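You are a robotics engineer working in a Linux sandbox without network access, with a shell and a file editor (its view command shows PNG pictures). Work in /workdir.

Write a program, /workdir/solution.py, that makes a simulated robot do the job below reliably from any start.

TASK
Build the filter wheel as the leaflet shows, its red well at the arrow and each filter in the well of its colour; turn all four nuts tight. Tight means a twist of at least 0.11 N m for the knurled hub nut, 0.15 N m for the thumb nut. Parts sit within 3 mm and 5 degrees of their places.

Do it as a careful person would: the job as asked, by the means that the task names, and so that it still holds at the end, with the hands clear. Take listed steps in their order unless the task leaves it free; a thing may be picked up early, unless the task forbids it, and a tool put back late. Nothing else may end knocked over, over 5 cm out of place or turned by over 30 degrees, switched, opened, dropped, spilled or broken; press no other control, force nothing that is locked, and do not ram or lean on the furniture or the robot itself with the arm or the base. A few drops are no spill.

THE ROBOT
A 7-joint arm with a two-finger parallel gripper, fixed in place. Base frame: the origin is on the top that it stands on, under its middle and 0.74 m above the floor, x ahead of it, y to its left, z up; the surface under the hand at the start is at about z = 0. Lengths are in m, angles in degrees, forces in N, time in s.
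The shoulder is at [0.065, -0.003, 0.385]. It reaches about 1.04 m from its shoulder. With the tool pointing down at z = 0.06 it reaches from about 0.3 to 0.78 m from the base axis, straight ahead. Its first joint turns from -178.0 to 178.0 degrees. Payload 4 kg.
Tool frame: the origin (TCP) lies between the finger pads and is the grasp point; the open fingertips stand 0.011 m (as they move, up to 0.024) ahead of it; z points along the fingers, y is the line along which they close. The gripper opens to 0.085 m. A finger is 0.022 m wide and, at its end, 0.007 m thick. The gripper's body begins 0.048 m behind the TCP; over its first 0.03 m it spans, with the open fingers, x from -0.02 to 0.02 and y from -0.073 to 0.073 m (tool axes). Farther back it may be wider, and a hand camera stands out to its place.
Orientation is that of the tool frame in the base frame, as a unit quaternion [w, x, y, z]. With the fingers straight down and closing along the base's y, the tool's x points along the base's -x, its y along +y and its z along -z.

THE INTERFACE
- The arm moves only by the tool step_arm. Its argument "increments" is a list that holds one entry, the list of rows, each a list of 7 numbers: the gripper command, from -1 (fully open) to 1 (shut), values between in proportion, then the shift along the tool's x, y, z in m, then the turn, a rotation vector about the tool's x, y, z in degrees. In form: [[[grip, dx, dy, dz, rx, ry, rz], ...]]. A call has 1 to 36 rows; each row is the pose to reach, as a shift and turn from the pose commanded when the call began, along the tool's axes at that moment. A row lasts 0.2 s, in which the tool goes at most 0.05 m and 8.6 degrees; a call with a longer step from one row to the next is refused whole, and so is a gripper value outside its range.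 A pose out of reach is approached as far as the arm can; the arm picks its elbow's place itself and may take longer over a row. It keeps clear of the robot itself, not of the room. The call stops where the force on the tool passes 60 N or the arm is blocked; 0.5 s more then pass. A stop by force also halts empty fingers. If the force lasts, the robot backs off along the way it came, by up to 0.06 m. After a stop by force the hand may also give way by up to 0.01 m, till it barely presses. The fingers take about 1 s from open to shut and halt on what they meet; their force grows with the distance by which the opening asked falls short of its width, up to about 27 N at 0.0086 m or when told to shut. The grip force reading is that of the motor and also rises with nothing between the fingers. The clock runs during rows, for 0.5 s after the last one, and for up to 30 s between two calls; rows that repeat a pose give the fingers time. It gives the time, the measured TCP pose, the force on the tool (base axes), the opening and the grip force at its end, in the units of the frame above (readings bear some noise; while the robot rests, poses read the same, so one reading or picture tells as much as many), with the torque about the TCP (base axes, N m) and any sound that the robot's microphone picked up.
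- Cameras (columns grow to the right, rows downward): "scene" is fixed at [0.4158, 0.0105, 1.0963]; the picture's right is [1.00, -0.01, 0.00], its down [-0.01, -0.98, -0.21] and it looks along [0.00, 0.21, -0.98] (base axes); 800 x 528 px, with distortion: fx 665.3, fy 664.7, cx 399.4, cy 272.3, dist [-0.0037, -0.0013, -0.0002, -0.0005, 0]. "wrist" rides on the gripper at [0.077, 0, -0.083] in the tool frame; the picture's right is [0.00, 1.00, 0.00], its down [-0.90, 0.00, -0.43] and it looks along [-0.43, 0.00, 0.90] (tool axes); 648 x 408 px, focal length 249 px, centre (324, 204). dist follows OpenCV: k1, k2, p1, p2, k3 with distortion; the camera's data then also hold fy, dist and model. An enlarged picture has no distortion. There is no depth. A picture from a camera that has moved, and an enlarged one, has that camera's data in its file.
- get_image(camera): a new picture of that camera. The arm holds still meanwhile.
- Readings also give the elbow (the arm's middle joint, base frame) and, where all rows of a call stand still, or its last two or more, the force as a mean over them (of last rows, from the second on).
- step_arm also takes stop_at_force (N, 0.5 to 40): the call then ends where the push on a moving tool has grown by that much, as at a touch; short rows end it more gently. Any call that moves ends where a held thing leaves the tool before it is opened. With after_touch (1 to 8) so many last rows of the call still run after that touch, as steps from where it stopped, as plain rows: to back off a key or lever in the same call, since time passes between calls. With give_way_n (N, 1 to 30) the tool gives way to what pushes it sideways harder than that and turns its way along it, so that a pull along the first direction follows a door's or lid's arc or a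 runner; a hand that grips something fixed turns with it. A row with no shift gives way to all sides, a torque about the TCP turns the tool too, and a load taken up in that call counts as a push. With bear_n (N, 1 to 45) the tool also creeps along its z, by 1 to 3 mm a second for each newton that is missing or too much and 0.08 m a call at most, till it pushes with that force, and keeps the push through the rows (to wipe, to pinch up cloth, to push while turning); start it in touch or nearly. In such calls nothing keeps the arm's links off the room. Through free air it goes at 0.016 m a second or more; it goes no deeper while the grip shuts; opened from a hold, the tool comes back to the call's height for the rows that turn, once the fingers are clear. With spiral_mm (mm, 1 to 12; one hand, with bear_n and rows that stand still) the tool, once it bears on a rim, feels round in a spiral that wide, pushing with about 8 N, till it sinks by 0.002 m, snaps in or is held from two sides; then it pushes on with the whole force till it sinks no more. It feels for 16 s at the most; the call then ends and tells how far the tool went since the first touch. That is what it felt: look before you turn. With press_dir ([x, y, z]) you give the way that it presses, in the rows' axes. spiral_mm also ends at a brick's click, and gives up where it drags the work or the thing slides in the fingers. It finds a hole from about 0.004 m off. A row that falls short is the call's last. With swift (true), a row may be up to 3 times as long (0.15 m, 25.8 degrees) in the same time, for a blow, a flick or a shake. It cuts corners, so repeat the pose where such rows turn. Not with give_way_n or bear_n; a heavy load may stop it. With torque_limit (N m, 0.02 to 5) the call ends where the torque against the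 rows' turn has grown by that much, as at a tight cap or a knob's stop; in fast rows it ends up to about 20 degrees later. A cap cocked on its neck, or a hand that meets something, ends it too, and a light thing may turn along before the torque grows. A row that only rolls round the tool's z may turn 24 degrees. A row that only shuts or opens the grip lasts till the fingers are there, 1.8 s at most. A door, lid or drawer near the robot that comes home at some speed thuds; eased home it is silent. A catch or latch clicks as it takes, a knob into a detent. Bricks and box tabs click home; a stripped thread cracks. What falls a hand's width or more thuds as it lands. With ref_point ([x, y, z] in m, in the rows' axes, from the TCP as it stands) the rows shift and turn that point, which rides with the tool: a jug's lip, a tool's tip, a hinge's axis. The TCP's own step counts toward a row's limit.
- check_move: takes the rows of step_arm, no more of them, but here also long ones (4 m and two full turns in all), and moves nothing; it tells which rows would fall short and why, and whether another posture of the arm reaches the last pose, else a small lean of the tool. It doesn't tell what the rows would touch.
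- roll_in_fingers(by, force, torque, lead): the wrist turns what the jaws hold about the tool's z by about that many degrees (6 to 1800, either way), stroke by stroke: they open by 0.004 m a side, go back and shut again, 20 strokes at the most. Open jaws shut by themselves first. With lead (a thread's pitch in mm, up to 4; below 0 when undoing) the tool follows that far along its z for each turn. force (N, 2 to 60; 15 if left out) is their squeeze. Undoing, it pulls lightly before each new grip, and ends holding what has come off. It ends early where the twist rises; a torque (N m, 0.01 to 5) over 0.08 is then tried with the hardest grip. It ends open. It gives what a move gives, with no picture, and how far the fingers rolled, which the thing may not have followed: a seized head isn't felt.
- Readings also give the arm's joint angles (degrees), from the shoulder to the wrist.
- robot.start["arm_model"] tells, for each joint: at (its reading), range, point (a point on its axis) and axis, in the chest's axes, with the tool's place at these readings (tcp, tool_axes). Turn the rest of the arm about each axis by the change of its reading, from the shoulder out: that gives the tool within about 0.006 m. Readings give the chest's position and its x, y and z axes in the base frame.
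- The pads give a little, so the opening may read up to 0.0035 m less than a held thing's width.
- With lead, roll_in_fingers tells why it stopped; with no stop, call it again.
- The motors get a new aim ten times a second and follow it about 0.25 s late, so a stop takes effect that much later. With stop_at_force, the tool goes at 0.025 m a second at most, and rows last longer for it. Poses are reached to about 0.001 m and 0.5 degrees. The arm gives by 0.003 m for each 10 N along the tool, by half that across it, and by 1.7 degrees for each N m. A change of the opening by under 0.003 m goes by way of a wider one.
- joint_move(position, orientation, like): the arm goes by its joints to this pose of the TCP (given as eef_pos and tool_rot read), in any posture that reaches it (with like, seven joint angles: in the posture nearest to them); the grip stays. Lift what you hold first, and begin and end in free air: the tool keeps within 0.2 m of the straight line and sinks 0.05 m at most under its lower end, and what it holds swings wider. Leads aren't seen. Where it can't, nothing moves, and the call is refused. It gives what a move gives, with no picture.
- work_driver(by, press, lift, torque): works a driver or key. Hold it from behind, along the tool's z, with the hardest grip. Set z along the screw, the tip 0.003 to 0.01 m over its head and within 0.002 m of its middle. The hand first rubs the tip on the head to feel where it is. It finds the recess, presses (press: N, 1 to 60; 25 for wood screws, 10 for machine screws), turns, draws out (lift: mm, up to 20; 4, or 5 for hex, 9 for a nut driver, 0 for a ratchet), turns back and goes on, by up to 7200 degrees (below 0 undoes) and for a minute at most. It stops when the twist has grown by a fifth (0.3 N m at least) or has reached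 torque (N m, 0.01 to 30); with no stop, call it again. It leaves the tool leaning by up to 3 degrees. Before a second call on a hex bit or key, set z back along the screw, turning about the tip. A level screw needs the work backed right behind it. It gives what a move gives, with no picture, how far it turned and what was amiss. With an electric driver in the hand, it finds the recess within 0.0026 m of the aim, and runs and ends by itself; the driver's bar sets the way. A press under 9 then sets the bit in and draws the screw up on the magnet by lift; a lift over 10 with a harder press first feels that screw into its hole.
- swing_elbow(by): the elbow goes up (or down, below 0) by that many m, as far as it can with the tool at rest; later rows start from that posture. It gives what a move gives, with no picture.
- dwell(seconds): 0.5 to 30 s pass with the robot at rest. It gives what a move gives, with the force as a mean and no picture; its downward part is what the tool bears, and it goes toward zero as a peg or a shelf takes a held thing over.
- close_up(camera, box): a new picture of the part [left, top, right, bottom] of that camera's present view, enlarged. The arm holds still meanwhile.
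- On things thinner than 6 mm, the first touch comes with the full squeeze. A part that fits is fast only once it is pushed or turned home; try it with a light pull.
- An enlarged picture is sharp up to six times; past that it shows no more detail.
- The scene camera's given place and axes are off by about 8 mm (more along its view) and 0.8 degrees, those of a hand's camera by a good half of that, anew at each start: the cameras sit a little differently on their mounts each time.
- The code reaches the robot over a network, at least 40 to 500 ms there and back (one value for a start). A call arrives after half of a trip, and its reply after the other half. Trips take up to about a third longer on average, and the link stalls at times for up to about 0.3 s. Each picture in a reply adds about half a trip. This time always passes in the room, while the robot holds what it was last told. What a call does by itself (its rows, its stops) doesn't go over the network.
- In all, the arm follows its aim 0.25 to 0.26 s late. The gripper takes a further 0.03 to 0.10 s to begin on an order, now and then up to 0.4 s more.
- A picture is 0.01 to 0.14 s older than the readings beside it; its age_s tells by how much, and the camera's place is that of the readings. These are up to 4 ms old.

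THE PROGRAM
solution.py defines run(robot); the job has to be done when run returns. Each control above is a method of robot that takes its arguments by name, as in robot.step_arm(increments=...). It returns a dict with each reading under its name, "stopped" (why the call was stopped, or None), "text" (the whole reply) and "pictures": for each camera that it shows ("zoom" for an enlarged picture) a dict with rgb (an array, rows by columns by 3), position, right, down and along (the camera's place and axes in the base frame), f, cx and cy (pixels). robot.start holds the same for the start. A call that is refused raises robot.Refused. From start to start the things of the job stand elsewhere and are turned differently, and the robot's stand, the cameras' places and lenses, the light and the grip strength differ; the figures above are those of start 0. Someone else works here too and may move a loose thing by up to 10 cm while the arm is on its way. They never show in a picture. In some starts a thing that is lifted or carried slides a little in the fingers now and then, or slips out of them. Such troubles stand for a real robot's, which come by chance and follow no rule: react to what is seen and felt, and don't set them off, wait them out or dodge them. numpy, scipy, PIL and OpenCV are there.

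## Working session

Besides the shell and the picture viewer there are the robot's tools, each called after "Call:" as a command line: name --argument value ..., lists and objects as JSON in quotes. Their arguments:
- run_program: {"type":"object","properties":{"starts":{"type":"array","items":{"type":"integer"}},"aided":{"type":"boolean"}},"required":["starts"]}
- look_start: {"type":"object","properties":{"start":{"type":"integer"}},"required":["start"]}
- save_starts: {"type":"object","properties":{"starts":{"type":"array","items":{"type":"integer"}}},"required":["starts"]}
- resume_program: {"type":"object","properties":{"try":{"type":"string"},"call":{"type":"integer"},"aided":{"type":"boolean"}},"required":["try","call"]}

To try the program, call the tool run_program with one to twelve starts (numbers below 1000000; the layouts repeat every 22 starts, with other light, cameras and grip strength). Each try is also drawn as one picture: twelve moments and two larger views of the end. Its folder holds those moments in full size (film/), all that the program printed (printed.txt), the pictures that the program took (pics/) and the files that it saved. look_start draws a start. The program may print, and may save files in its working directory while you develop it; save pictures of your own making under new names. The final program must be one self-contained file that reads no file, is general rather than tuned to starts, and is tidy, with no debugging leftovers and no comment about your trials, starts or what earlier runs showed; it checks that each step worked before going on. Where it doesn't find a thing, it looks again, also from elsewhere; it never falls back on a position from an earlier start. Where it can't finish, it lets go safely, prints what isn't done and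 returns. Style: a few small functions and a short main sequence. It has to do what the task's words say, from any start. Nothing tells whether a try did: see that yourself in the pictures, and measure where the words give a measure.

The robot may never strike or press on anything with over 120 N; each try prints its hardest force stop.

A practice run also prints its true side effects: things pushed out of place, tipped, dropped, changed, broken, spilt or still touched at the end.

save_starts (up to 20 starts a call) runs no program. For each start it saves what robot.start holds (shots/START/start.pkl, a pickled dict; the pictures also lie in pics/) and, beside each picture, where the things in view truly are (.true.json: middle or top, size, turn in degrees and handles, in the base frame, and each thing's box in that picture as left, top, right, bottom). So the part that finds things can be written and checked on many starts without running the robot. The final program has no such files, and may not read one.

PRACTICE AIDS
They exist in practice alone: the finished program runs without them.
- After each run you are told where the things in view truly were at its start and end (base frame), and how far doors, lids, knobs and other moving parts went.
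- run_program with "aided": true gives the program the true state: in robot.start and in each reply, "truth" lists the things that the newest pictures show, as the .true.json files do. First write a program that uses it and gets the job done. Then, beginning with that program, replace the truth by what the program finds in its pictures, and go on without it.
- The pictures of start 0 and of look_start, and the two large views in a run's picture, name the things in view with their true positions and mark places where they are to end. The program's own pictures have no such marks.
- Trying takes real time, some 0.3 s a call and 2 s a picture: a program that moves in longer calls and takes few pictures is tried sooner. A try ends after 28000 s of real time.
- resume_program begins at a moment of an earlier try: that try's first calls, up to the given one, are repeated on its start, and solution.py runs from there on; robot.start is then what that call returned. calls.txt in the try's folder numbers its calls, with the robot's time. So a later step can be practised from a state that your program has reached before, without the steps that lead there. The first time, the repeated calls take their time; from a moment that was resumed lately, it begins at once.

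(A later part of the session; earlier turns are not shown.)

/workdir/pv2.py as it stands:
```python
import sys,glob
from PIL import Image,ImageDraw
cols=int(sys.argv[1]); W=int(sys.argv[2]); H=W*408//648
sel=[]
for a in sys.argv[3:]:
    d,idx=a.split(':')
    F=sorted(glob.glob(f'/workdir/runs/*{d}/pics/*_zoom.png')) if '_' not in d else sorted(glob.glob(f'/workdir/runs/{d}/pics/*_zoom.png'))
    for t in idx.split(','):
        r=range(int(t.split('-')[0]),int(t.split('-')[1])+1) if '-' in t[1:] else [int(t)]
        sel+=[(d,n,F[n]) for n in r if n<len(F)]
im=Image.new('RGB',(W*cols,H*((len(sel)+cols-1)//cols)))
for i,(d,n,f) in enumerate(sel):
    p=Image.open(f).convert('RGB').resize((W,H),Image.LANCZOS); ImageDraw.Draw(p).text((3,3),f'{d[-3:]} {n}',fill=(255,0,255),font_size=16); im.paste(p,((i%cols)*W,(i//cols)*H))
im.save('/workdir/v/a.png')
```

Call:
run_program --starts '[300,301,302,303,304,305,306,307,308,309,310,311]'

```text
start 300: the program ran to its end; ended at 1675 s after 521 calls; force stops 0; side effects: none; picture: runs/025_start300/film.png
truly, at the start (base frame, m): wheel base middle [0.449, 0.306, 0.035], turned -2.0 degrees; bronze bush middle [0.63, 0.239, 0.006], turned 44.0 degrees; filter wheel middle [0.13, 0.338, 0.009], turned 116.0 degrees; filter cell middle [0.671, 0.177, 0.008], turned 161.0 degrees; filter cell middle [0.52, 0.442, 0.008], turned 29.0 degrees; filter cell middle [0.849, 0.087, 0.008], turned -174.0 degrees; filter cell middle [0.793, 0.199, 0.008], turned -106.0 degrees; filter cell middle [0.385, 0.153, 0.008], turned -26.0 degrees; filter cell middle [0.449, 0.111, 0.008], turned -93.0 degrees; clamp disc middle [0.11, 0.486, 0.007], turned -55.0 degrees; spacer sleeve middle [0.266, 0.208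, 0.019], turned -89.0 degrees; spacer sleeve middle [0.327, 0.475, 0.019], turned 59.0 degrees; spacer sleeve middle [0.46, 0.441, 0.019], turned 62.0 degrees; wheel cover middle [0.669, 0.394, 0.009], turned -10.0 degrees; knurled hub nut middle [0.333, 0.058, 0.006], turned 27.0 degrees; thumb nut middle [0.821, 0.49, 0.007], turned -113.0 degrees
truly, at the end (base frame, m): wheel base middle [0.449, 0.306, 0.035], turned -1.0 degrees; filter wheel middle [0.449, 0.305, 0.037], turned -2.0 degrees; filter cell middle [0.447, 0.261, 0.039], turned -126.0 degrees; filter cell middle [0.486, 0.282, 0.039], turned -45.0 degrees; filter cell middle [0.487, 0.325, 0.039], turned -150.0 degrees; filter cell middle [0.45, 0.348, 0.039], turned -28.0 degrees; filter cell middle [0.412, 0.328, 0.039], turned -84.0 degrees; filter cell middle [0.41, 0.285, 0.039], turned -81.0 degrees; clamp disc middle [0.448, 0.305, 0.053], turned -104.0 degrees; spacer sleeve middle [0.522, 0.249, 0.034], turned 119.0 degrees; spacer sleeve middle [0.373, 0.251, 0.034], turned 33.0 degrees; spacer sleeve middle [0.451, 0.383, 0.034], turned 43.0 degrees; wheel cover middle [0.449, 0.315, 0.062], turned -1.0 degrees; knurled hub nut middle [0.449, 0.305, 0.066], turned 62.0 degrees; thumb nut middle [0.523, 0.248, 0.064], turned -96.0 degrees; thumb nut middle [0.373, 0.251, 0.064], turned -10.0 degrees
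red cell: it slid in the fingers 244.6 [0.447 0.26  0.12 ] 0.0272
blue cell: a move ended short (stopped in row 7: the held thing left the tool; the commanded pose is now the measured one) 407.1 [0.504 0.294 0.128] 0.0
The filter wheel is built.

start 301: the program ran to its end; ended at 2038 s after 535 calls; force stops 0; side effects: none; picture: runs/025_start301/film.png
truly, at the start (base frame, m): wheel base middle [0.421, 0.007, 0.035], turned -41.0 degrees; bronze bush middle [0.535, -0.134, 0.006], turned 35.0 degrees; filter wheel middle [0.255, 0.149, 0.009], turned -29.0 degrees; filter cell middle [0.33, -0.226, 0.008], turned 168.0 degrees; filter cell middle [0.596, 0.032, 0.008], turned 10.0 degrees; filter cell middle [0.368, -0.145, 0.008], turned 6.0 degrees; filter cell middle [0.637, -0.409, 0.008], turned -42.0 degrees; filter cell middle [0.64, -0.263, 0.008], turned -21.0 degrees; filter cell middle [0.46, -0.302, 0.008], turned -21.0 degrees; clamp disc middle [0.146, 0.246, 0.007], turned -66.0 degrees; spacer sleeve middle [0.36, 0.347, 0.019], turned -120.0 degrees; spacer sleeve middle [0.318, 0.339, 0.019], turned -52.0 degrees; wheel cover middle [0.663, -0.097, 0.009], turned -43.0 degrees; knurled hub nut middle [0.289, -0.054, 0.006], turned 160.0 degrees; thumb nut middle [0.465, -0.15, 0.007], turned -60.0 degrees; thumb nut middle [0.75, -0.271, 0.007], turned -78.0 degrees
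truly, at the end (base frame, m): wheel base middle [0.421, 0.007, 0.035], turned -40.0 degrees; filter wheel middle [0.42, 0.006, 0.037], turned -41.0 degrees; filter cell middle [0.39, -0.028, 0.039], turned -105.0 degrees; filter cell middle [0.434, -0.036, 0.039], turned -64.0 degrees; filter cell middle [0.462, -0.003, 0.039], turned 20.0 degrees; filter cell middle [0.449, 0.039, 0.039], turned 42.0 degrees; filter cell middle [0.406, 0.048, 0.039], turned -66.0 degrees; filter cell middle [0.377, 0.014, 0.039], turned 4.0 degrees; clamp disc middle [0.42, 0.006, 0.053], turned -137.0 degrees; spacer sleeve middle [0.471, 0.065, 0.034], turned -108.0 degrees; spacer sleeve middle [0.327, 0.012, 0.034], turned -121.0 degrees; spacer sleeve middle [0.441, -0.085, 0.034], turned 170.0 degrees; wheel cover middle [0.427, 0.013, 0.062], turned -40.0 degrees; knurled hub nut middle [0.42, 0.005, 0.066], turned 159.0 degrees; thumb nut middle [0.327, 0.012, 0.064], turned -63.0 degrees; thumb nut middle [0.441, -0.085, 0.064], turned -99.0 degrees
red cell: it is no longer where it was seen 269.1 [ 0.328 -0.225  0.049] 0.038
The filter wheel is built.

start 302: the program ran to its end; ended at 488 s after 283 calls; force stops 0; side effects: none; picture: runs/025_start302/film.png
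truly, at the start (base frame, m): wheel base middle [0.465, 0.297, 0.035], turned 1.0 degrees; bronze bush middle [0.479, 0.089, 0.006], turned -35.0 degrees; filter wheel middle [0.22, 0.347, 0.009], turned 121.0 degrees; filter cell middle [0.798, 0.346, 0.008], turned 94.0 degrees; filter cell middle [0.504, 0.453, 0.008], turned -46.0 degrees; filter cell middle [0.447, 0.147, 0.008], turned -54.0 degrees; filter cell middle [0.784, 0.242, 0.008], turned -15.0 degrees; filter cell middle [0.676, 0.199, 0.008], turned 171.0 degrees; filter cell middle [0.597, 0.157, 0.008], turned 34.0 degrees; clamp disc middle [0.026, 0.326, 0.007], turned 134.0 degrees; spacer sleeve middle [0.102, 0.379, 0.019], turned 33.0 degrees; spacer sleeve middle [0.112, 0.48, 0.019], turned -30.0 degrees; spacer sleeve middle [0.345, 0.448, 0.019], turned 151.0 degrees; wheel cover middle [0.675, 0.411, 0.009], turned 0.0 degrees; knurled hub nut middle [0.391, 0.147, 0.006], turned 91.0 degrees; thumb nut middle [0.656, 0.255, 0.007], turned 90.0 degrees
truly, at the end (base frame, m): wheel base middle [0.463, 0.297, 0.035], turned 1.0 degrees; filter wheel middle [0.463, 0.296, 0.037], turned 1.0 degrees; filter cell middle [0.464, 0.252, 0.039], turned 130.0 degrees; filter cell middle [0.502, 0.275, 0.039], turned -121.0 degrees; filter cell middle [0.501, 0.319, 0.039], turned -45.0 degrees; filter cell middle [0.462, 0.34, 0.039], turned 58.0 degrees; filter cell middle [0.425, 0.318, 0.039], turned 124.0 degrees; filter cell middle [0.426, 0.274, 0.039], turned 49.0 degrees; clamp disc middle [0.463, 0.296, 0.053], turned 91.0 degrees; spacer sleeve middle [0.102, 0.379, 0.019], turned 33.0 degrees; spacer sleeve middle [0.112, 0.48, 0.019], turned -30.0 degrees; spacer sleeve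 middle [0.345, 0.448, 0.019], turned 151.0 degrees; wheel cover middle [0.675, 0.411, 0.009], turned 0.0 degrees; knurled hub nut middle [0.469, 0.272, 0.061], turned -167.0 degrees; thumb nut middle [0.656, 0.255, 0.007], turned 90.0 degrees; thumb nut middle [0.678, 0.084, 0.007], turned -12.0 degrees
Stopped at the hub nut: the nut did not run down and come tight. Not done: hub nut, spacer, spacer, spacer, cover, thumb nut, thumb nut, thumb nut

start 303: the program ran to its end; ended at 1884 s after 542 calls; force stops 0; side effects: none; picture: runs/025_start303/film.png
truly, at the start (base frame, m): wheel base middle [0.388, 0.211, 0.035], turned -101.0 degrees; bronze bush middle [0.318, 0.379, 0.006], turned -2.0 degrees; filter wheel middle [0.165, 0.323, 0.009], turned -2.0 degrees; filter cell middle [0.772, 0.412, 0.008], turned 107.0 degrees; filter cell middle [0.825, 0.194, 0.008], turned -75.0 degrees; filter cell middle [0.753, 0.226, 0.008], turned 153.0 degrees; filter cell middle [0.617, 0.174, 0.008], turned 139.0 degrees; filter cell middle [0.606, 0.02, 0.008], turned 10.0 degrees; filter cell middle [0.467, 0.366, 0.008], turned -165.0 degrees; clamp disc middle [-0.023, 0.306, 0.007], turned -47.0 degrees; spacer sleeve middle [0.245, 0.415, 0.019], turned -64.0 degrees; spacer sleeve middle [0.424, 0.433, 0.019], turned 37.0 degrees; spacer sleeve middle [0.044, 0.473, 0.019], turned -48.0 degrees; wheel cover middle [0.611, 0.364, 0.009], turned -4.0 degrees; knurled hub nut middle [0.069, 0.358, 0.006], turned 173.0 degrees; thumb nut middle [0.725, 0.157, 0.007], turned -180.0 degrees
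truly, at the end (base frame, m): wheel base middle [0.388, 0.211, 0.035], turned -101.0 degrees; filter wheel middle [0.386, 0.211, 0.037], turned -101.0 degrees; filter cell middle [0.344, 0.219, 0.039], turned 68.0 degrees; filter cell middle [0.358, 0.178, 0.039], turned -41.0 degrees; filter cell middle [0.401, 0.169, 0.039], turned -115.0 degrees; filter cell middle [0.429, 0.202, 0.039], turned 81.0 degrees; filter cell middle [0.416, 0.244, 0.039], turned 60.0 degrees; filter cell middle [0.372, 0.252, 0.039], turned -102.0 degrees; clamp disc middle [0.386, 0.211, 0.053], turned -113.0 degrees; spacer sleeve middle [0.318, 0.148, 0.034], turned -79.0 degrees; spacer sleeve middle [0.462, 0.196, 0.034], turned -78.0 degrees; spacer sleeve middle [0.347, 0.295, 0.034], turned -25.0 degrees; wheel cover middle [0.397, 0.209, 0.062], turned -102.0 degrees; knurled hub nut middle [0.386, 0.211, 0.066], turned 57.0 degrees; thumb nut middle [0.347, 0.295, 0.064], turned 173.0 degrees; thumb nut middle [0.317, 0.148, 0.064], turned -73.0 degrees
purple cell: it slid in the fingers 484.2 [0.414 0.247 0.12 ] 0.0277
The filter wheel is built.

start 304: the program ran to its end; ended at 1671 s after 491 calls; force stops 0; side effects: none; picture: runs/025_start304/film.png
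truly, at the start (base frame, m): wheel base middle [0.435, -0.009, 0.035], turned -42.0 degrees; bronze bush middle [0.285, -0.111, 0.006], turned 53.0 degrees; filter wheel middle [0.231, 0.142, 0.009], turned -43.0 degrees; filter cell middle [0.313, -0.206, 0.008], turned 17.0 degrees; filter cell middle [0.77, -0.35, 0.008], turned -47.0 degrees; filter cell middle [0.686, -0.346, 0.008], turned -104.0 degrees; filter cell middle [0.397, -0.224, 0.008], turned 145.0 degrees; filter cell middle [0.373, -0.17, 0.008], turned -134.0 degrees; filter cell middle [0.584, -0.362, 0.008], turned 168.0 degrees; spacer sleeve middle [0.263, 0.042, 0.019], turned 180.0 degrees; spacer sleeve middle [0.55, 0.113, 0.019], turned 8.0 degrees; spacer sleeve middle [0.155, 0.353, 0.019], turned 69.0 degrees; wheel cover middle [0.697, -0.157, 0.009], turned -130.0 degrees; knurled hub nut middle [0.398, 0.323, 0.006], turned -71.0 degrees; thumb nut middle [0.467, -0.18, 0.007], turned 54.0 degrees; thumb nut middle [0.586, -0.045, 0.007], turned 157.0 degrees
truly, at the end (base frame, m): wheel base middle [0.43, -0.008, 0.035], turned -43.0 degrees; filter wheel middle [0.429, -0.009, 0.037], turned -43.0 degrees; filter cell middle [0.399, -0.042, 0.039], turned 102.0 degrees; filter cell middle [0.443, -0.051, 0.039], turned -93.0 degrees; filter cell middle [0.472, -0.019, 0.039], turned -90.0 degrees; filter cell middle [0.459, 0.023, 0.039], turned -134.0 degrees; filter cell middle [0.416, 0.033, 0.039], turned -177.0 degrees; filter cell middle [0.386, 0.0, 0.039], turned -171.0 degrees; clamp disc middle [0.43, -0.008, 0.053], turned -77.0 degrees; spacer sleeve middle [0.482, 0.049, 0.034], turned -147.0 degrees; spacer sleeve middle [0.447, -0.1, 0.034], turned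 -84.0 degrees; spacer sleeve middle [0.336, 0.002, 0.034], turned -30.0 degrees; wheel cover middle [0.437, -0.002, 0.062], turned -43.0 degrees; knurled hub nut middle [0.429, -0.009, 0.066], turned -24.0 degrees; thumb nut middle [0.337, 0.002, 0.064], turned 44.0 degrees; thumb nut middle [0.447, -0.1, 0.064], turned 49.0 degrees
The filter wheel is built.

start 305: the program ran to its end; ended at 437 s after 196 calls; force stops 0; side effects: none; picture: runs/025_start305/film.png
truly, at the start (base frame, m): wheel base middle [0.387, 0.316, 0.035], turned 0.0 degrees; bronze bush middle [0.072, 0.447, 0.006], turned 135.0 degrees; filter wheel middle [0.178, 0.298, 0.009], turned 21.0 degrees; filter cell middle [0.635, 0.156, 0.008], turned 129.0 degrees; filter cell middle [0.672, 0.069, 0.008], turned -59.0 degrees; filter cell middle [0.474, 0.118, 0.008], turned 113.0 degrees; filter cell middle [0.898, 0.397, 0.008], turned -110.0 degrees; filter cell middle [0.747, 0.11, 0.008], turned -90.0 degrees; filter cell middle [0.644, 0.243, 0.008], turned -5.0 degrees; clamp disc middle [-0.018, 0.393, 0.007], turned 92.0 degrees; spacer sleeve middle [0.464, 0.455, 0.019], turned -145.0 degrees; spacer sleeve middle [0.345, 0.167, 0.019], turned -131.0 degrees; spacer sleeve middle [0.239, 0.44, 0.019], turned -10.0 degrees; wheel cover middle [0.633, 0.378, 0.009], turned 2.0 degrees; knurled hub nut middle [0.189, 0.468, 0.006], turned -176.0 degrees; thumb nut middle [0.855, 0.202, 0.007], turned -86.0 degrees
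truly, at the end (base frame, m): wheel base middle [0.387, 0.316, 0.035], turned 0.0 degrees; filter wheel middle [0.388, 0.315, 0.037], turned 0.0 degrees; filter cell middle [0.635, 0.156, 0.008], turned 129.0 degrees; filter cell middle [0.672, 0.069, 0.008], turned -59.0 degrees; filter cell middle [0.426, 0.337, 0.039], turned 128.0 degrees; filter cell middle [0.898, 0.397, 0.008], turned -110.0 degrees; filter cell middle [0.747, 0.11, 0.008], turned -90.0 degrees; filter cell middle [0.644, 0.243, 0.008], turned -5.0 degrees; clamp disc middle [-0.018, 0.393, 0.007], turned 92.0 degrees; spacer sleeve middle [0.464, 0.455, 0.019], turned -145.0 degrees; spacer sleeve middle [0.345, 0.167, 0.019], turned -131.0 degrees; spacer sleeve middle [0.239, 0.44, 0.019], turned -10.0 degrees; wheel cover middle [0.633, 0.378, 0.009], turned 2.0 degrees; knurled hub nut middle [0.189, 0.468, 0.006], turned -176.0 degrees; thumb nut middle [0.855, 0.202, 0.007], turned -86.0 degrees; thumb nut middle [0.763, 0.51, 0.007], turned -78.0 degrees
bush: it is no longer where it was seen 73.5 [0.074 0.447 0.047] 0.0326
Stopped at the yellow cell: it is nowhere to be found. Not done: yellow cell, red cell, white cell, purple cell, blue cell, disc, hub nut, spacer, spacer, spacer, cover, thumb nut, thumb nut, thumb nut

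start 306: the program ran to its end; ended at 1638 s after 486 calls; force stops 0; side effects: none; picture: runs/025_start306/film.png
truly, at the start (base frame, m): wheel base middle [0.45, 0.291, 0.035], turned 0.0 degrees; bronze bush middle [0.653, 0.161, 0.006], turned 94.0 degrees; filter wheel middle [0.239, 0.348, 0.009], turned -152.0 degrees; filter cell middle [0.523, 0.122, 0.008], turned -86.0 degrees; filter cell middle [0.457, 0.423, 0.008], turned 172.0 degrees; filter cell middle [0.433, 0.137, 0.008], turned 102.0 degrees; filter cell middle [0.93, 0.38, 0.008], turned 100.0 degrees; filter cell middle [0.633, 0.226, 0.008], turned 124.0 degrees; filter cell middle [0.51, 0.448, 0.008], turned -14.0 degrees; clamp disc middle [0.066, 0.397, 0.007], turned 84.0 degrees; spacer sleeve middle [-0.033, 0.309, 0.019], turned 133.0 degrees; spacer sleeve middle [0.323, 0.469, 0.019], turned 128.0 degrees; spacer sleeve middle [0.245, 0.163, 0.019], turned 59.0 degrees; wheel cover middle [0.655, 0.406, 0.009], turned 3.0 degrees; knurled hub nut middle [0.391, 0.437, 0.006], turned 118.0 degrees; thumb nut middle [0.791, 0.378, 0.007], turned -7.0 degrees
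truly, at the end (base frame, m): wheel base middle [0.448, 0.29, 0.035], turned -1.0 degrees; filter wheel middle [0.448, 0.289, 0.037], turned -1.0 degrees; filter cell middle [0.447, 0.245, 0.039], turned -12.0 degrees; filter cell middle [0.486, 0.266, 0.039], turned 84.0 degrees; filter cell middle [0.486, 0.31, 0.039], turned 110.0 degrees; filter cell middle [0.449, 0.333, 0.039], turned 167.0 degrees; filter cell middle [0.411, 0.312, 0.039], turned 72.0 degrees; filter cell middle [0.41, 0.268, 0.039], turned -31.0 degrees; clamp disc middle [0.448, 0.289, 0.053], turned 30.0 degrees; spacer sleeve middle [0.449, 0.367, 0.034], turned 112.0 degrees; spacer sleeve middle [0.522, 0.232, 0.034], turned 31.0 degrees; spacer sleeve middle [0.371, 0.236, 0.034], turned 56.0 degrees; wheel cover middle [0.448, 0.3, 0.062], turned -1.0 degrees; knurled hub nut middle [0.448, 0.289, 0.066], turned 103.0 degrees; thumb nut middle [0.372, 0.236, 0.064], turned -29.0 degrees; thumb nut middle [0.522, 0.232, 0.064], turned -101.0 degrees
The filter wheel is built.

start 307: the program ran to its end; ended at 1687 s after 495 calls; force stops 0; side effects: none; picture: runs/025_start307/film.png
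truly, at the start (base frame, m): wheel base middle [0.45, 0.241, 0.035], turned 0.0 degrees; bronze bush middle [0.275, 0.086, 0.006], turned -144.0 degrees; filter wheel middle [0.224, 0.254, 0.009], turned 3.0 degrees; filter cell middle [0.601, 0.184, 0.008], turned 73.0 degrees; filter cell middle [0.898, 0.173, 0.008], turned 176.0 degrees; filter cell middle [0.513, 0.394, 0.008], turned 177.0 degrees; filter cell middle [0.65, 0.155, 0.008], turned -89.0 degrees; filter cell middle [0.681, 0.018, 0.008], turned 113.0 degrees; filter cell middle [0.261, 0.15, 0.008], turned 56.0 degrees; clamp disc middle [0.057, 0.328, 0.007], turned -110.0 degrees; spacer sleeve middle [0.27, 0.382, 0.019], turned -127.0 degrees; spacer sleeve middle [0.319, 0.421, 0.019], turned 166.0 degrees; spacer sleeve middle [0.178, 0.394, 0.019], turned -123.0 degrees; wheel cover middle [0.675, 0.361, 0.009], turned 0.0 degrees; knurled hub nut middle [0.349, 0.085, 0.006], turned 55.0 degrees; thumb nut middle [0.898, 0.084, 0.007], turned -159.0 degrees
truly, at the end (base frame, m): wheel base middle [0.45, 0.242, 0.035], turned 0.0 degrees; filter wheel middle [0.449, 0.241, 0.037], turned 0.0 degrees; filter cell middle [0.45, 0.197, 0.039], turned 145.0 degrees; filter cell middle [0.488, 0.219, 0.039], turned 134.0 degrees; filter cell middle [0.487, 0.263, 0.039], turned 167.0 degrees; filter cell middle [0.449, 0.285, 0.039], turned -11.0 degrees; filter cell middle [0.411, 0.263, 0.039], turned 82.0 degrees; filter cell middle [0.412, 0.218, 0.039], turned 41.0 degrees; clamp disc middle [0.449, 0.24, 0.053], turned -169.0 degrees; spacer sleeve middle [0.375, 0.185, 0.034], turned -152.0 degrees; spacer sleeve middle [0.45, 0.319, 0.034], turned -157.0 degrees; spacer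 sleeve middle [0.525, 0.186, 0.034], turned 121.0 degrees; wheel cover middle [0.45, 0.251, 0.062], turned -1.0 degrees; knurled hub nut middle [0.45, 0.24, 0.066], turned 53.0 degrees; thumb nut middle [0.45, 0.318, 0.064], turned -153.0 degrees; thumb nut middle [0.375, 0.186, 0.064], turned -94.0 degrees
white cell: it slid in the fingers 323.9 [0.413 0.217 0.121] 0.0274
The filter wheel is built.

start 308: the program ran to its end; ended at 1792 s after 508 calls; force stops 0; side effects: none; picture: runs/025_start308/film.png
truly, at the start (base frame, m): wheel base middle [0.351, 0.292, 0.035], turned 0.0 degrees; bronze bush middle [0.396, 0.098, 0.006], turned 77.0 degrees; filter wheel middle [0.125, 0.329, 0.009], turned 4.0 degrees; filter cell middle [0.489, 0.107, 0.008], turned 105.0 degrees; filter cell middle [0.552, 0.216, 0.008], turned -50.0 degrees; filter cell middle [0.744, 0.238, 0.008], turned 36.0 degrees; filter cell middle [0.716, 0.291, 0.008], turned -67.0 degrees; filter cell middle [0.424, 0.148, 0.008], turned 88.0 degrees; filter cell middle [0.496, 0.182, 0.008], turned 69.0 degrees; clamp disc middle [-0.009, 0.285, 0.007], turned -31.0 degrees; spacer sleeve middle [0.05, 0.584, 0.019], turned -62.0 degrees; spacer sleeve middle [0.165, 0.235, 0.019], turned -149.0 degrees; spacer sleeve middle [0.024, 0.428, 0.019], turned 128.0 degrees; wheel cover middle [0.558, 0.407, 0.009], turned -4.0 degrees; knurled hub nut middle [0.318, 0.461, 0.006], turned -104.0 degrees; thumb nut middle [0.518, 0.279, 0.007], turned 18.0 degrees
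truly, at the end (base frame, m): wheel base middle [0.35, 0.292, 0.035], turned 0.0 degrees; filter wheel middle [0.35, 0.29, 0.037], turned -1.0 degrees; filter cell middle [0.349, 0.246, 0.039], turned 180.0 degrees; filter cell middle [0.387, 0.268, 0.039], turned -105.0 degrees; filter cell middle [0.388, 0.312, 0.039], turned 46.0 degrees; filter cell middle [0.35, 0.335, 0.039], turned -1.0 degrees; filter cell middle [0.312, 0.313, 0.039], turned 37.0 degrees; filter cell middle [0.312, 0.269, 0.039], turned 88.0 degrees; clamp disc middle [0.35, 0.29, 0.053], turned -90.0 degrees; spacer sleeve middle [0.425, 0.235, 0.034], turned 28.0 degrees; spacer sleeve middle [0.275, 0.235, 0.034], turned -168.0 degrees; spacer sleeve middle [0.351, 0.368, 0.034], turned 106.0 degrees; wheel cover middle [0.35, 0.302, 0.062], turned -1.0 degrees; knurled hub nut middle [0.35, 0.29, 0.066], turned -113.0 degrees; thumb nut middle [0.35, 0.368, 0.064], turned 1.0 degrees; thumb nut middle [0.274, 0.236, 0.064], turned 83.0 degrees
thumb nut: a move ended short (stopped in row 7: the held thing left the tool; the commanded pose is now the measured one) 1136.3 [0.35  0.287 0.152] 0.0
The filter wheel is built.

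start 309: the program ran to its end; ended at 1765 s after 512 calls; force stops 0; side effects: none; picture: runs/025_start309/film.png
truly, at the start (base frame, m): wheel base middle [0.493, -0.075, 0.035], turned -46.0 degrees; bronze bush middle [0.511, 0.136, 0.006], turned 0.0 degrees; filter wheel middle [0.337, 0.085, 0.009], turned -5.0 degrees; filter cell middle [0.534, -0.467, 0.008], turned -128.0 degrees; filter cell middle [0.28, -0.151, 0.008], turned -100.0 degrees; filter cell middle [0.606, 0.023, 0.008], turned -89.0 degrees; filter cell middle [0.357, -0.237, 0.008], turned 10.0 degrees; filter cell middle [0.69, -0.419, 0.008], turned -178.0 degrees; filter cell middle [0.583, -0.256, 0.008], turned 48.0 degrees; clamp disc middle [0.335, 0.341, 0.007], turned -48.0 degrees; spacer sleeve middle [0.546, 0.079, 0.019], turned -124.0 degrees; spacer sleeve middle [0.364, -0.167, 0.019], turned -133.0 degrees; spacer sleeve middle [0.307, 0.22, 0.019], turned -69.0 degrees; wheel cover middle [0.725, -0.163, 0.009], turned -38.0 degrees; knurled hub nut middle [0.426, 0.18, 0.006], turned 160.0 degrees; thumb nut middle [0.883, -0.322, 0.007], turned 67.0 degrees
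truly, at the end (base frame, m): wheel base middle [0.493, -0.076, 0.035], turned -46.0 degrees; filter wheel middle [0.492, -0.076, 0.037], turned -46.0 degrees; filter cell middle [0.46, -0.107, 0.039], turned -38.0 degrees; filter cell middle [0.502, -0.119, 0.039], turned -141.0 degrees; filter cell middle [0.534, -0.088, 0.039], turned -107.0 degrees; filter cell middle [0.523, -0.045, 0.039], turned 94.0 degrees; filter cell middle [0.48, -0.033, 0.039], turned 139.0 degrees; filter cell middle [0.449, -0.064, 0.039], turned 57.0 degrees; clamp disc middle [0.491, -0.077, 0.053], turned -110.0 degrees; spacer sleeve middle [0.548, -0.022, 0.034], turned -139.0 degrees; spacer sleeve middle [0.504, -0.169, 0.034], turned 164.0 degrees; spacer sleeve middle [0.4, -0.061, 0.034], turned -122.0 degrees; wheel cover middle [0.499, -0.069, 0.062], turned -46.0 degrees; knurled hub nut middle [0.492, -0.077, 0.066], turned 149.0 degrees; thumb nut middle [0.4, -0.061, 0.064], turned 53.0 degrees; thumb nut middle [0.504, -0.169, 0.064], turned -87.0 degrees
hub nut: it is no longer where it was seen 440.0 [0.424 0.179 0.046] 0.0359
thumb nut: a move ended short (stopped in row 1: the held thing left the tool; the commanded pose is now the measured one) 893.3 [ 0.499 -0.254  0.089] 0.0002
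The filter wheel is built.

start 310: the program ran to its end; ended at 1622 s after 462 calls; force stops 0; side effects: none; picture: runs/025_start310/film.png
truly, at the start (base frame, m): wheel base middle [0.449, 0.003, 0.035], turned -46.0 degrees; filter wheel middle [0.256, 0.174, 0.009], turned -122.0 degrees; filter cell middle [0.478, -0.203, 0.008], turned 19.0 degrees; filter cell middle [0.357, 0.115, 0.008], turned -117.0 degrees; filter cell middle [0.462, -0.336, 0.008], turned -18.0 degrees; filter cell middle [0.542, -0.237, 0.008], turned -141.0 degrees; filter cell middle [0.538, -0.357, 0.008], turned 156.0 degrees; filter cell middle [0.421, -0.181, 0.008], turned 168.0 degrees; clamp disc middle [0.095, 0.263, 0.007], turned -165.0 degrees; spacer sleeve middle [0.283, -0.141, 0.019], turned 161.0 degrees; spacer sleeve middle [0.533, 0.149, 0.019], turned 33.0 degrees; spacer sleeve middle [0.372, 0.31, 0.019], turned -95.0 degrees; wheel cover middle [0.663, -0.091, 0.009], turned -48.0 degrees; knurled hub nut middle [0.51, -0.146, 0.006], turned 23.0 degrees; thumb nut middle [0.657, -0.283, 0.007], turned 173.0 degrees; thumb nut middle [0.645, -0.412, 0.007], turned 106.0 degrees
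truly, at the end (base frame, m): wheel base middle [0.448, 0.003, 0.035], turned -46.0 degrees; filter wheel middle [0.446, 0.002, 0.037], turned -46.0 degrees; filter cell middle [0.414, -0.029, 0.039], turned 88.0 degrees; filter cell middle [0.457, -0.041, 0.039], turned 147.0 degrees; filter cell middle [0.489, -0.011, 0.039], turned 5.0 degrees; filter cell middle [0.478, 0.032, 0.039], turned -71.0 degrees; filter cell middle [0.436, 0.044, 0.039], turned 117.0 degrees; filter cell middle [0.404, 0.014, 0.039], turned 177.0 degrees; clamp disc middle [0.446, 0.002, 0.053], turned 111.0 degrees; spacer sleeve middle [0.503, 0.055, 0.034], turned -121.0 degrees; spacer sleeve middle [0.355, 0.017, 0.034], turned 13.0 degrees; spacer sleeve middle [0.46, -0.09, 0.034], turned 123.0 degrees; wheel cover middle [0.455, 0.008, 0.062], turned -46.0 degrees; knurled hub nut middle [0.447, 0.002, 0.066], turned 41.0 degrees; thumb nut middle [0.459, -0.091, 0.064], turned 155.0 degrees; thumb nut middle [0.503, 0.056, 0.064], turned 114.0 degrees
The filter wheel is built.

start 311: the program ran to its end; ended at 1679 s after 476 calls; force stops 0; side effects: none; picture: runs/025_start311/film.png
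truly, at the start (base frame, m): wheel base middle [0.425, 0.283, 0.035], turned 91.0 degrees; bronze bush middle [0.274, 0.405, 0.006], turned -8.0 degrees; filter wheel middle [0.198, 0.264, 0.009], turned -3.0 degrees; filter cell middle [0.603, 0.457, 0.008], turned 5.0 degrees; filter cell middle [0.713, 0.109, 0.008], turned -16.0 degrees; filter cell middle [0.472, 0.103, 0.008], turned -92.0 degrees; filter cell middle [0.858, 0.236, 0.008], turned -57.0 degrees; filter cell middle [0.584, 0.386, 0.008], turned -156.0 degrees; filter cell middle [0.531, 0.029, 0.008], turned -98.0 degrees; clamp disc middle [0.006, 0.408, 0.007], turned 87.0 degrees; spacer sleeve middle [0.37, 0.142, 0.019], turned -104.0 degrees; spacer sleeve middle [0.088, 0.326, 0.019], turned 123.0 degrees; spacer sleeve middle [0.516, 0.407, 0.019], turned 143.0 degrees; wheel cover middle [0.859, 0.385, 0.009], turned 163.0 degrees; knurled hub nut middle [0.536, 0.09, 0.006], turned -123.0 degrees; thumb nut middle [0.704, -0.008, 0.007], turned -83.0 degrees
truly, at the end (base frame, m): wheel base middle [0.425, 0.283, 0.035], turned 91.0 degrees; filter wheel middle [0.427, 0.284, 0.037], turned 91.0 degrees; filter cell middle [0.471, 0.285, 0.039], turned -32.0 degrees; filter cell middle [0.448, 0.322, 0.039], turned 35.0 degrees; filter cell middle [0.404, 0.321, 0.039], turned 15.0 degrees; filter cell middle [0.383, 0.283, 0.039], turned -74.0 degrees; filter cell middle [0.406, 0.245, 0.039], turned -131.0 degrees; filter cell middle [0.449, 0.246, 0.039], turned -160.0 degrees; clamp disc middle [0.427, 0.283, 0.053], turned 27.0 degrees; spacer sleeve middle [0.349, 0.281, 0.034], turned -126.0 degrees; spacer sleeve middle [0.483, 0.209, 0.034], turned -15.0 degrees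; spacer sleeve middle [0.48, 0.36, 0.034], turned 147.0 degrees; wheel cover middle [0.416, 0.283, 0.062], turned 91.0 degrees; knurled hub nut middle [0.427, 0.283, 0.066], turned -96.0 degrees; thumb nut middle [0.483, 0.21, 0.064], turned -65.0 degrees; thumb nut middle [0.48, 0.359, 0.064], turned -165.0 degrees
cover: a move ended short (None) 835.9 [0.648 0.336 0.044] 0.0428
The filter wheel is built.
```

```bash
cd /workdir; tail -22 runs/025_start302/log.txt | cut -c1-260; echo; grep -v "  base\|  wheel" runs/025_start305/log.txt | cut -c1-220 | tail -75
```

```text
[252/85]   over [0.738 0.096] 0.0139
[255/85]   touch True 0.7016 [-0.8, -0.1, 0.3]
[258/86]   sight disc [ 0.03  -0.374  0.     0.   ] 0.7197
[258/86] DONE disc 424.0 real 1036 cpu 142
[260/87]   base [-0.042  0.025  0.011] [48.691 62.309]
[260/87]   wheel 0.2737 0.6512 0.2737
[264/89]   rest hub nut [0.392 0.147 0.   ] [(0, 171, 1.01), (90, 68, 0.38)]
[264/89]   rest hub nut [0.391 0.147 0.   ] [(0, 175, 1.04)]
[264/89]   sight hub nut [-0.037 -0.427  0.     0.   ] 0.6318
[264/89] located hub nut red [-0.073  0.105  0.   ] [391.418 146.77    0.   ] 0.7778 lean 0 floor 0.0 
[267/90]   sight hub nut [-0.17  -0.096  0.     0.   ] 0.4337
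[269/90] picked [ 0.362 23.886  0.027  0.     0.   ] err [ 0.482  0.83  -0.136] width 0.0242 to 0.0 0.0 off [-0.828  0.    26.889] room 19.0283
[270/91]   sight hub nut [-0.527 -0.031  0.     0.   ] 0.6045
[273/92]   base [ 0.259 -0.141 -0.008] [50.12 47.88]
[273/92]   wheel 0.5315 0.5575 0.2815
[275/93]   sight hub nut [-0.22 -0.12  0.    0.  ] 0.6794
[276/93]   over [ 0.534 -2.043] 0.2926
[277/93]   touch True 0.304 [-2.8, 0.4, -0.9]
[278/93]   roll 210.0 the grip shut on nothing [0.463 0.289 0.098] -29.3888 None
[278/93] >>> Stopped at the hub nut: the nut did not run down and come tight. Not done: hub nut, spacer, spacer, spacer, cover, thumb nut, thumb nut, thumb nut
[282/94]   base [-1.561  0.925 -0.116] [57.481 53.519]
[282/94]   wheel 0.3971 0.6055 0.3971

[112/45]   rest cell [0.308 0.275 0.02 ] [(0, -210, -0.09), (90, -34, 0.08), (60, -148, 0.1), (30, -205, -0.04)]
[112/45]   rest cell [0.308 0.315 0.02 ] [(0, -171, -0.03), (90, -122, 0.19), (60, -151, 0.11), (30, -178, -0.03)]
[112/45]   rest cell [0.308 0.355 0.02 ] [(0, -221, -0.08), (90, -106, 0.06), (60, -130, 0.12), (30, -221, -0.08)]
[112/45]   rest cell [0.307 0.395 0.02 ] [(0, -235, 0.01), (90, -64, -0.01), (60, -167, 0.12), (30, -226, 0.01)]
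[112/45]   rest cell [0.348 0.235 0.02 ] [(0, -181, -0.09), (90, -120, -0.1), (60, -108, 0.14), (30, -169, -0.09)]
[112/45]   rest cell [0.348 0.275 0.041] [(0, -124, 0.28), (90, -101, 0.13), (60, -138, 0.1), (30, -128, 0.3)]
[112/45]   rest cell [0.348 0.315 0.041] [(0, -124, 0.3), (90, -98, 0.15), (60, -130, 0.16), (30, -141, 0.26)]
[112/45]   rest cell [0.348 0.355 0.041] [(0, -115, 0.37), (90, -115, 0.26), (60, -128, 0.13), (30, -146, 0.26)]
[112/45]   rest cell [0.347 0.395 0.02 ] [(0, -209, -0.02), (90, -116, 0.11), (60, -159, 0.05), (30, -215, -0.03)]
[112/45]   rest cell [0.388 0.235 0.02 ] [(0, -187, -0.07), (90, -127, 0.08), (60, -104, 0.21), (30, -180, -0.07)]
[112/45]   rest cell [0.388 0.275 0.041] [(0, -71, 0.08), (90, -46, 0.09), (60, -41, 0.0), (30, -79, -0.03)]
[112/45]   rest cell [0.388 0.315 0.041] [(0, -80, 0.09), (90, -40, 0.18), (60, -71, 0.07), (30, -29, 0.12)]
[112/45]   rest cell [0.388 0.355 0.041] [(0, -117, 0.37), (90, -108, 0.14), (60, -132, 0.16), (30, -135, 0.29)]
[112/45]   rest cell [0.387 0.395 0.02 ] [(0, -187, 0.0), (90, -105, 0.16), (60, -159, 0.06), (30, -194, 0.03)]
[112/45]   rest cell [0.428 0.235 0.02 ] [(0, -86, -0.07), (90, -121, -0.03), (60, -92, 0.18), (30, -165, -0.08)]
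[112/45]   rest cell [0.428 0.275 0.041] [(0, -75, 0.33), (90, -53, 0.18), (60, -62, 0.32), (30, -50, 0.4)]
[112/45]   rest cell [0.428 0.315 0.041] [(0, -66, 0.41), (90, -30, 0.25), (60, -74, 0.31), (30, -55, 0.32)]
[112/45]   rest cell [0.428 0.355 0.041] [(0, -105, 0.4), (90, -115, 0.17), (60, -115, 0.23), (30, -127, 0.29)]
[112/45]   rest cell [0.427 0.395 0.02 ] [(0, -102, -0.08), (90, -68, -0.0), (60, -52, -0.02), (30, -84, -0.08)]
[112/45]   rest cell [0.468 0.235 0.02 ] [(0, -210, -0.05), (90, -115, 0.15), (60, -121, 0.21), (30, -187, 0.02)]
[112/45]   rest cell [0.468 0.275 0.02 ] [(0, -106, -0.08), (90, -39, 0.04), (60, -68, 0.09), (30, -113, -0.07)]
[112/45]   rest cell [0.468 0.315 0.02 ] [(0, -70, -0.01), (90, -85, -0.01), (60, -77, 0.21), (30, -64, -0.03)]
[112/45]   rest cell [0.468 0.355 0.02 ] [(0, -101, -0.07), (90, -58, -0.07), (60, -16, 0.27), (30, -80, -0.07)]
[112/45]   rest cell [0.467 0.395 0.02 ] [(0, -107, -0.09), (90, -59, -0.07), (60, -65, -0.08), (30, -87, -0.08)]
[112/45]   aloft []
[112/45] SEARCH survey 
[122/54] SEARCH look_at [0.118 0.294 0.   ]
[126/55] SEARCH look_at [-0.061  0.274  0.   ]
[129/56] SEARCH look_at [-0.182  0.177  0.   ]
[132/56]   ELBOW -0.2796 -0.2796 None [89.5, 53.7, -95.5, 124.6, 56.8, 74.3, -67.5]
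[133/57] SEARCH look_at [0.276 0.208 0.   ]
[136/57]   ELBOW -0.2957 -0.0611 None [16.6, 16.6, -33.5, 124.8, 13.6, 42.3, -15.1]
[137/58] SEARCH look_at [0.356 0.046 0.   ]
[140/59] SEARCH look_at [0.188 0.057 0.   ]
[143/60] SEARCH look_at [0.075 0.139 0.   ]
[146/61] SEARCH look_at [0.603 0.085 0.   ]
[149/62] SEARCH look_at [0.527 0.29  0.   ]
[152/63] SEARCH look_at [0.384 0.444 0.   ]
[155/64] SEARCH look_at [0.166 0.54  0.   ]
[158/65] SEARCH look_at [-0.025  0.543  0.   ]
[161/65]   ELBOW -0.1471 -0.0537 None [88.8, 42.3, -18.5, 77.0, 14.1, 62.8, 19.5]
[162/66] SEARCH look_at [-0.23   0.467  0.   ]
[165/67] SEARCH look_at [0.52 0.63 0.  ]
[168/68] SEARCH look_at [0.667 0.489 0.   ]
[171/69] SEARCH look_at [0.798 0.252 0.   ]
[174/70] SEARCH search_aloft 
[179/71]   ELBOW -0.1787 -0.0723 None [27.9, 36.8, -22.9, 98.0, 18.0, 48.7, 135.2]
[183/73]   rest cell [0.308 0.235 0.02 ] [(0, -86, -0.02), (90, -20, 0.22), (60, -114, 0.08), (30, -72, -0.03)]
[183/73]   rest cell [0.308 0.275 0.02 ] [(0, -224, -0.05), (90, -101, 0.01), (60, -146, 0.11), (30, -205, -0.04)]
[183/73]   rest cell [0.307 0.315 0.02 ] [(0, -170, -0.02), (90, -130, 0.13), (60, -151, 0.11), (30, -176, -0.03)]
[183/73]   rest cell [0.307 0.355 0.02 ] [(0, -219, -0.08), (90, -103, 0.06), (60, -143, 0.11), (30, -220, -0.09)]
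[183/73]   rest cell [0.307 0.395 0.02 ] [(0, -236, 0.01), (90, -69, -0.02), (60, -172, 0.03), (30, -226, 0.01)]
[183/73]   rest cell [0.348 0.235 0.02 ] [(0, -192, -0.06), (90, -119, -0.1), (60, -111, 0.15), (30, -177, -0.08)]
[183/73]   rest cell [0.348 0.275 0.041] [(0, -125, 0.27), (90, -106, 0.09), (60, -140, 0.08), (30, -128, 0.3)]
[183/73]   rest cell [0.347 0.315 0.041] [(0, -126, 0.28), (90, -98, 0.16), (60, -130, 0.16), (30, -146, 0.22)]
[183/73]   rest cell [0.347 0.355 0.041] [(0, -115, 0.38), (90, -110, 0.24), (60, -127, 0.17), (30, -146, 0.26)]
[183/73]   rest cell [0.347 0.395 0.02 ] [(0, -207, -0.0), (90, -113, 0.17), (60, -158, 0.04), (30, -204, 0.01)]
[183/73]   rest cell [0.388 0.235 0.02 ] [(0, -190, -0.06), (90, -57, 0.08), (60, -109, 0.2), (30, -184, -0.04)]
[183/73]   rest cell [0.388 0.275 0.041] [(0, -70, 0.09), (90, -46, 0.09), (60, -41, 0.0), (30, -76, -0.06)]
[183/73]   rest cell [0.387 0.315 0.041] [(0, -81, 0.09), (90, -49, 0.16), (60, -71, 0.09), (30, -32, 0.11)]
[183/73]   rest cell [0.387 0.355 0.041] [(0, -115, 0.38), (90, -132, -0.04), (60, -132, 0.16), (30, -127, 0.34)]
[183/73]   rest cell [0.387 0.395 0.02 ] [(0, -186, -0.01), (90, -106, 0.15), (60, -156, 0.06), (30, -182, 0.03)]
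[183/73]   rest cell [0.428 0.235 0.02 ] [(0, -86, -0.06), (90, -121, -0.02), (60, -98, 0.18), (30, -161, -0.08)]
[183/73]   rest cell [0.428 0.275 0.041] [(0, -64, 0.3), (90, -50, 0.22), (60, -64, 0.33), (30, -76, 0.23)]
[183/73]   rest cell [0.427 0.315 0.041] [(0, -59, 0.33), (90, -31, 0.28), (60, -77, 0.29), (30, -62, 0.34)]
[183/73]   rest cell [0.427 0.355 0.041] [(0, -109, 0.38), (90, -93, 0.05), (60, -117, 0.22), (30, -129, 0.28)]
[183/73]   rest cell [0.427 0.395 0.02 ] [(0, -103, -0.09), (90, -67, -0.0), (60, -52, -0.01), (30, -83, -0.07)]
[183/73]   rest cell [0.468 0.235 0.02 ] [(0, -211, -0.06), (90, -125, 0.13), (60, -121, 0.21), (30, -188, 0.02)]
[183/73]   rest cell [0.468 0.275 0.02 ] [(0, -133, -0.01), (90, -38, 0.04), (60, -70, 0.08), (30, -118, -0.08)]
[183/73]   rest cell [0.467 0.315 0.02 ] [(0, -70, -0.02), (90, -79, 0.0), (60, -76, 0.21), (30, -63, -0.02)]
[183/73]   rest cell [0.467 0.355 0.02 ] [(0, -100, -0.07), (90, -57, -0.07), (60, -18, 0.25), (30, -79, -0.06)]
[183/73]   rest cell [0.467 0.395 0.02 ] [(0, -106, -0.09), (90, -62, -0.08), (60, -71, -0.09), (30, -86, -0.08)]
[183/73]   aloft []
[183/73] SEARCH survey 
[193/82] >>> Stopped at the yellow cell: it is nowhere to be found. Not done: yellow cell, red cell, white cell, purple cell, blue cell, disc, hub nut, spacer, spacer, spacer, cover, thumb nut, thumb nut, thumb nut
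```

```bash
cd /workdir && grep -v "  base\|  wheel" runs/025_start305/log.txt | cut -c1-220 | head -48; python3 pv2.py 3 600 025_start305:0,5,6,40-42 
```

```text
[22/14] calibration [ 0.288  4.323 -2.477 -5.13  -7.684 -1.207] [0.388 0.315 0.187] 0.0002 0.9622 5
[26/16]   rest bush [0.073 0.447 0.   ] [(0, 96, 0.89), (90, 21, 0.39)]
[26/16]   sight bush [-0.156  0.058  0.     0.   ] 0.5512
[26/16] located bush orange [1.063 3.397 0.   ] [ 72.495 446.299   0.   ] 0.8472 lean 0 floor 0.0 
[29/17]   sight bush [1.491 3.297 0.    0.   ] 0.0227
[29/17] >>> bush: it is no longer where it was seen 73.5 [0.074 0.447 0.047] 0.0326
[36/20] NOT THERE Thing(kind='bush', pose=array([0.072, 0.446, 0.   ]), colour='orange', score=0.8472079634666443, lean=0, floor=0.0)
[40/22]   rest bush [-0.001  0.483  0.   ] [(0, 102, 0.94), (90, 21, 0.39)]
[40/22]   sight bush [0.356 0.556 0.    0.   ] 0.5328
[40/22] located bush orange [ 0.995 -0.975 -0.   ] [ -1.501 483.007   0.   ] 0.8302 lean 0 floor 0.0 
[43/23]   sight bush [-0.503 -0.318  0.     0.   ] 0.5256
[45/23] picked [ 0.487 97.256  0.027  0.     0.   ] err [-0.399  0.493 -0.373] width 0.0208 to 0.0 0.0 off [-0.569  0.    26.876] room 40.0
[46/24]   sight bush [-0.577 -0.327  0.     0.   ] 0.4215
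[51/26]   sight bush [-0.026  0.006  0.     0.   ] 0.4988
[52/26]   over [ 0.176 -0.852] -0.1605
[55/26]   touch True 0.0999 [-0.1, 0.1, 0.7]
[58/27]   sight bush [ 0.23 -0.06  0.    0.  ] 0.4874
[58/27] DONE bush 122.7 real 290 cpu 53
[62/29]   sight wheel [ 0.09   0.274 -0.243  0.175] 1.0429
[62/29] located wheel black [ 0.223  2.818 -0.757] [177.334 297.878  20.757] 0.9247 lean 0.0 floor 0.0 
[65/30]   sight wheel [ 0.073 -0.657  0.031  0.191] 0.7765
[68/30] picked [ 0.32  68.501  0.035  0.     0.   ] err [ 0.166 -0.378  0.149] width 0.025 to 0.0 0 off [ 0.267 -0.    35.178] room 36.8415
[69/31]   sight wheel [-0.017 -0.411  0.124  0.142] 0.7083
[74/33]   sight wheel [ 0.25  -0.43   0.157  0.262] 0.7091
[75/33]   over [-0.112 -0.009] 0.0467
[78/33]   touch True 0.0984 [0.0, 0.2, -2.1]
[81/34]   sight wheel [0.108 0.35  0.416 0.196] 0.8938
[81/34] DONE wheel 157.7 real 359 cpu 62
[85/36]   rest cell [0.475 0.118 0.   ] [(0, 230, 1.09), (90, 100, 0.46)]
[85/36]   sight cell [-0.248 -0.034  0.     0.   ] 0.7139
[85/36] located cell green [-1.652  1.102  0.   ] [474.528 117.681   0.   ] 0.8407 lean 0 floor 0.0 
[88/37]   sight cell [0.188 0.35  0.    0.   ] 0.8631
[90/37] picked [ 0.431 15.849  0.032  0.     0.   ] err [-0.728  0.219 -0.413] width 0.0274 to 0.0 0.0 off [ 0.594  0.    31.479] room 52.1492
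[91/38]   sight cell [ 0.156 -0.39   0.     0.   ] 0.7936
[96/40]   sight cell [-0.014 -0.151  0.     0.   ] 0.6859
[97/40]   over [-0.351  0.351] -0.0084
[98/40]   touch False 0.0012 [0.6, 0.3, -0.1]
[101/41]   sight cell [ 0.505 -0.729  0.     0.   ] 0.702
[101/41] DONE green cell 192.2 real 433 cpu 75
[101/41] SEARCH look_at [0.425 0.337 0.   ]
[104/42] SEARCH search_aloft 
[112/45]   rest cell [0.308 0.235 0.02 ] [(0, -227, -0.05), (90, -16, 0.26), (60, -127, 0.09), (30, -73, -0.04)]
[112/45]   rest cell [0.308 0.275 0.02 ] [(0, -210, -0.09), (90, -34, 0.08), (60, -148, 0.1), (30, -205, -0.04)]
[112/45]   rest cell [0.308 0.315 0.02 ] [(0, -171, -0.03), (90, -122, 0.19), (60, -151, 0.11), (30, -178, -0.03)]
[112/45]   rest cell [0.308 0.355 0.02 ] [(0, -221, -0.08), (90, -106, 0.06), (60, -130, 0.12), (30, -221, -0.08)]
[112/45]   rest cell [0.307 0.395 0.02 ] [(0, -235, 0.01), (90, -64, -0.01), (60, -167, 0.12), (30, -226, 0.01)]
[112/45]   rest cell [0.348 0.235 0.02 ] [(0, -181, -0.09), (90, -120, -0.1), (60, -108, 0.14), (30, -169, -0.09)]
[112/45]   rest cell [0.348 0.275 0.041] [(0, -124, 0.28), (90, -101, 0.13), (60, -138, 0.1), (30, -128, 0.3)]
```

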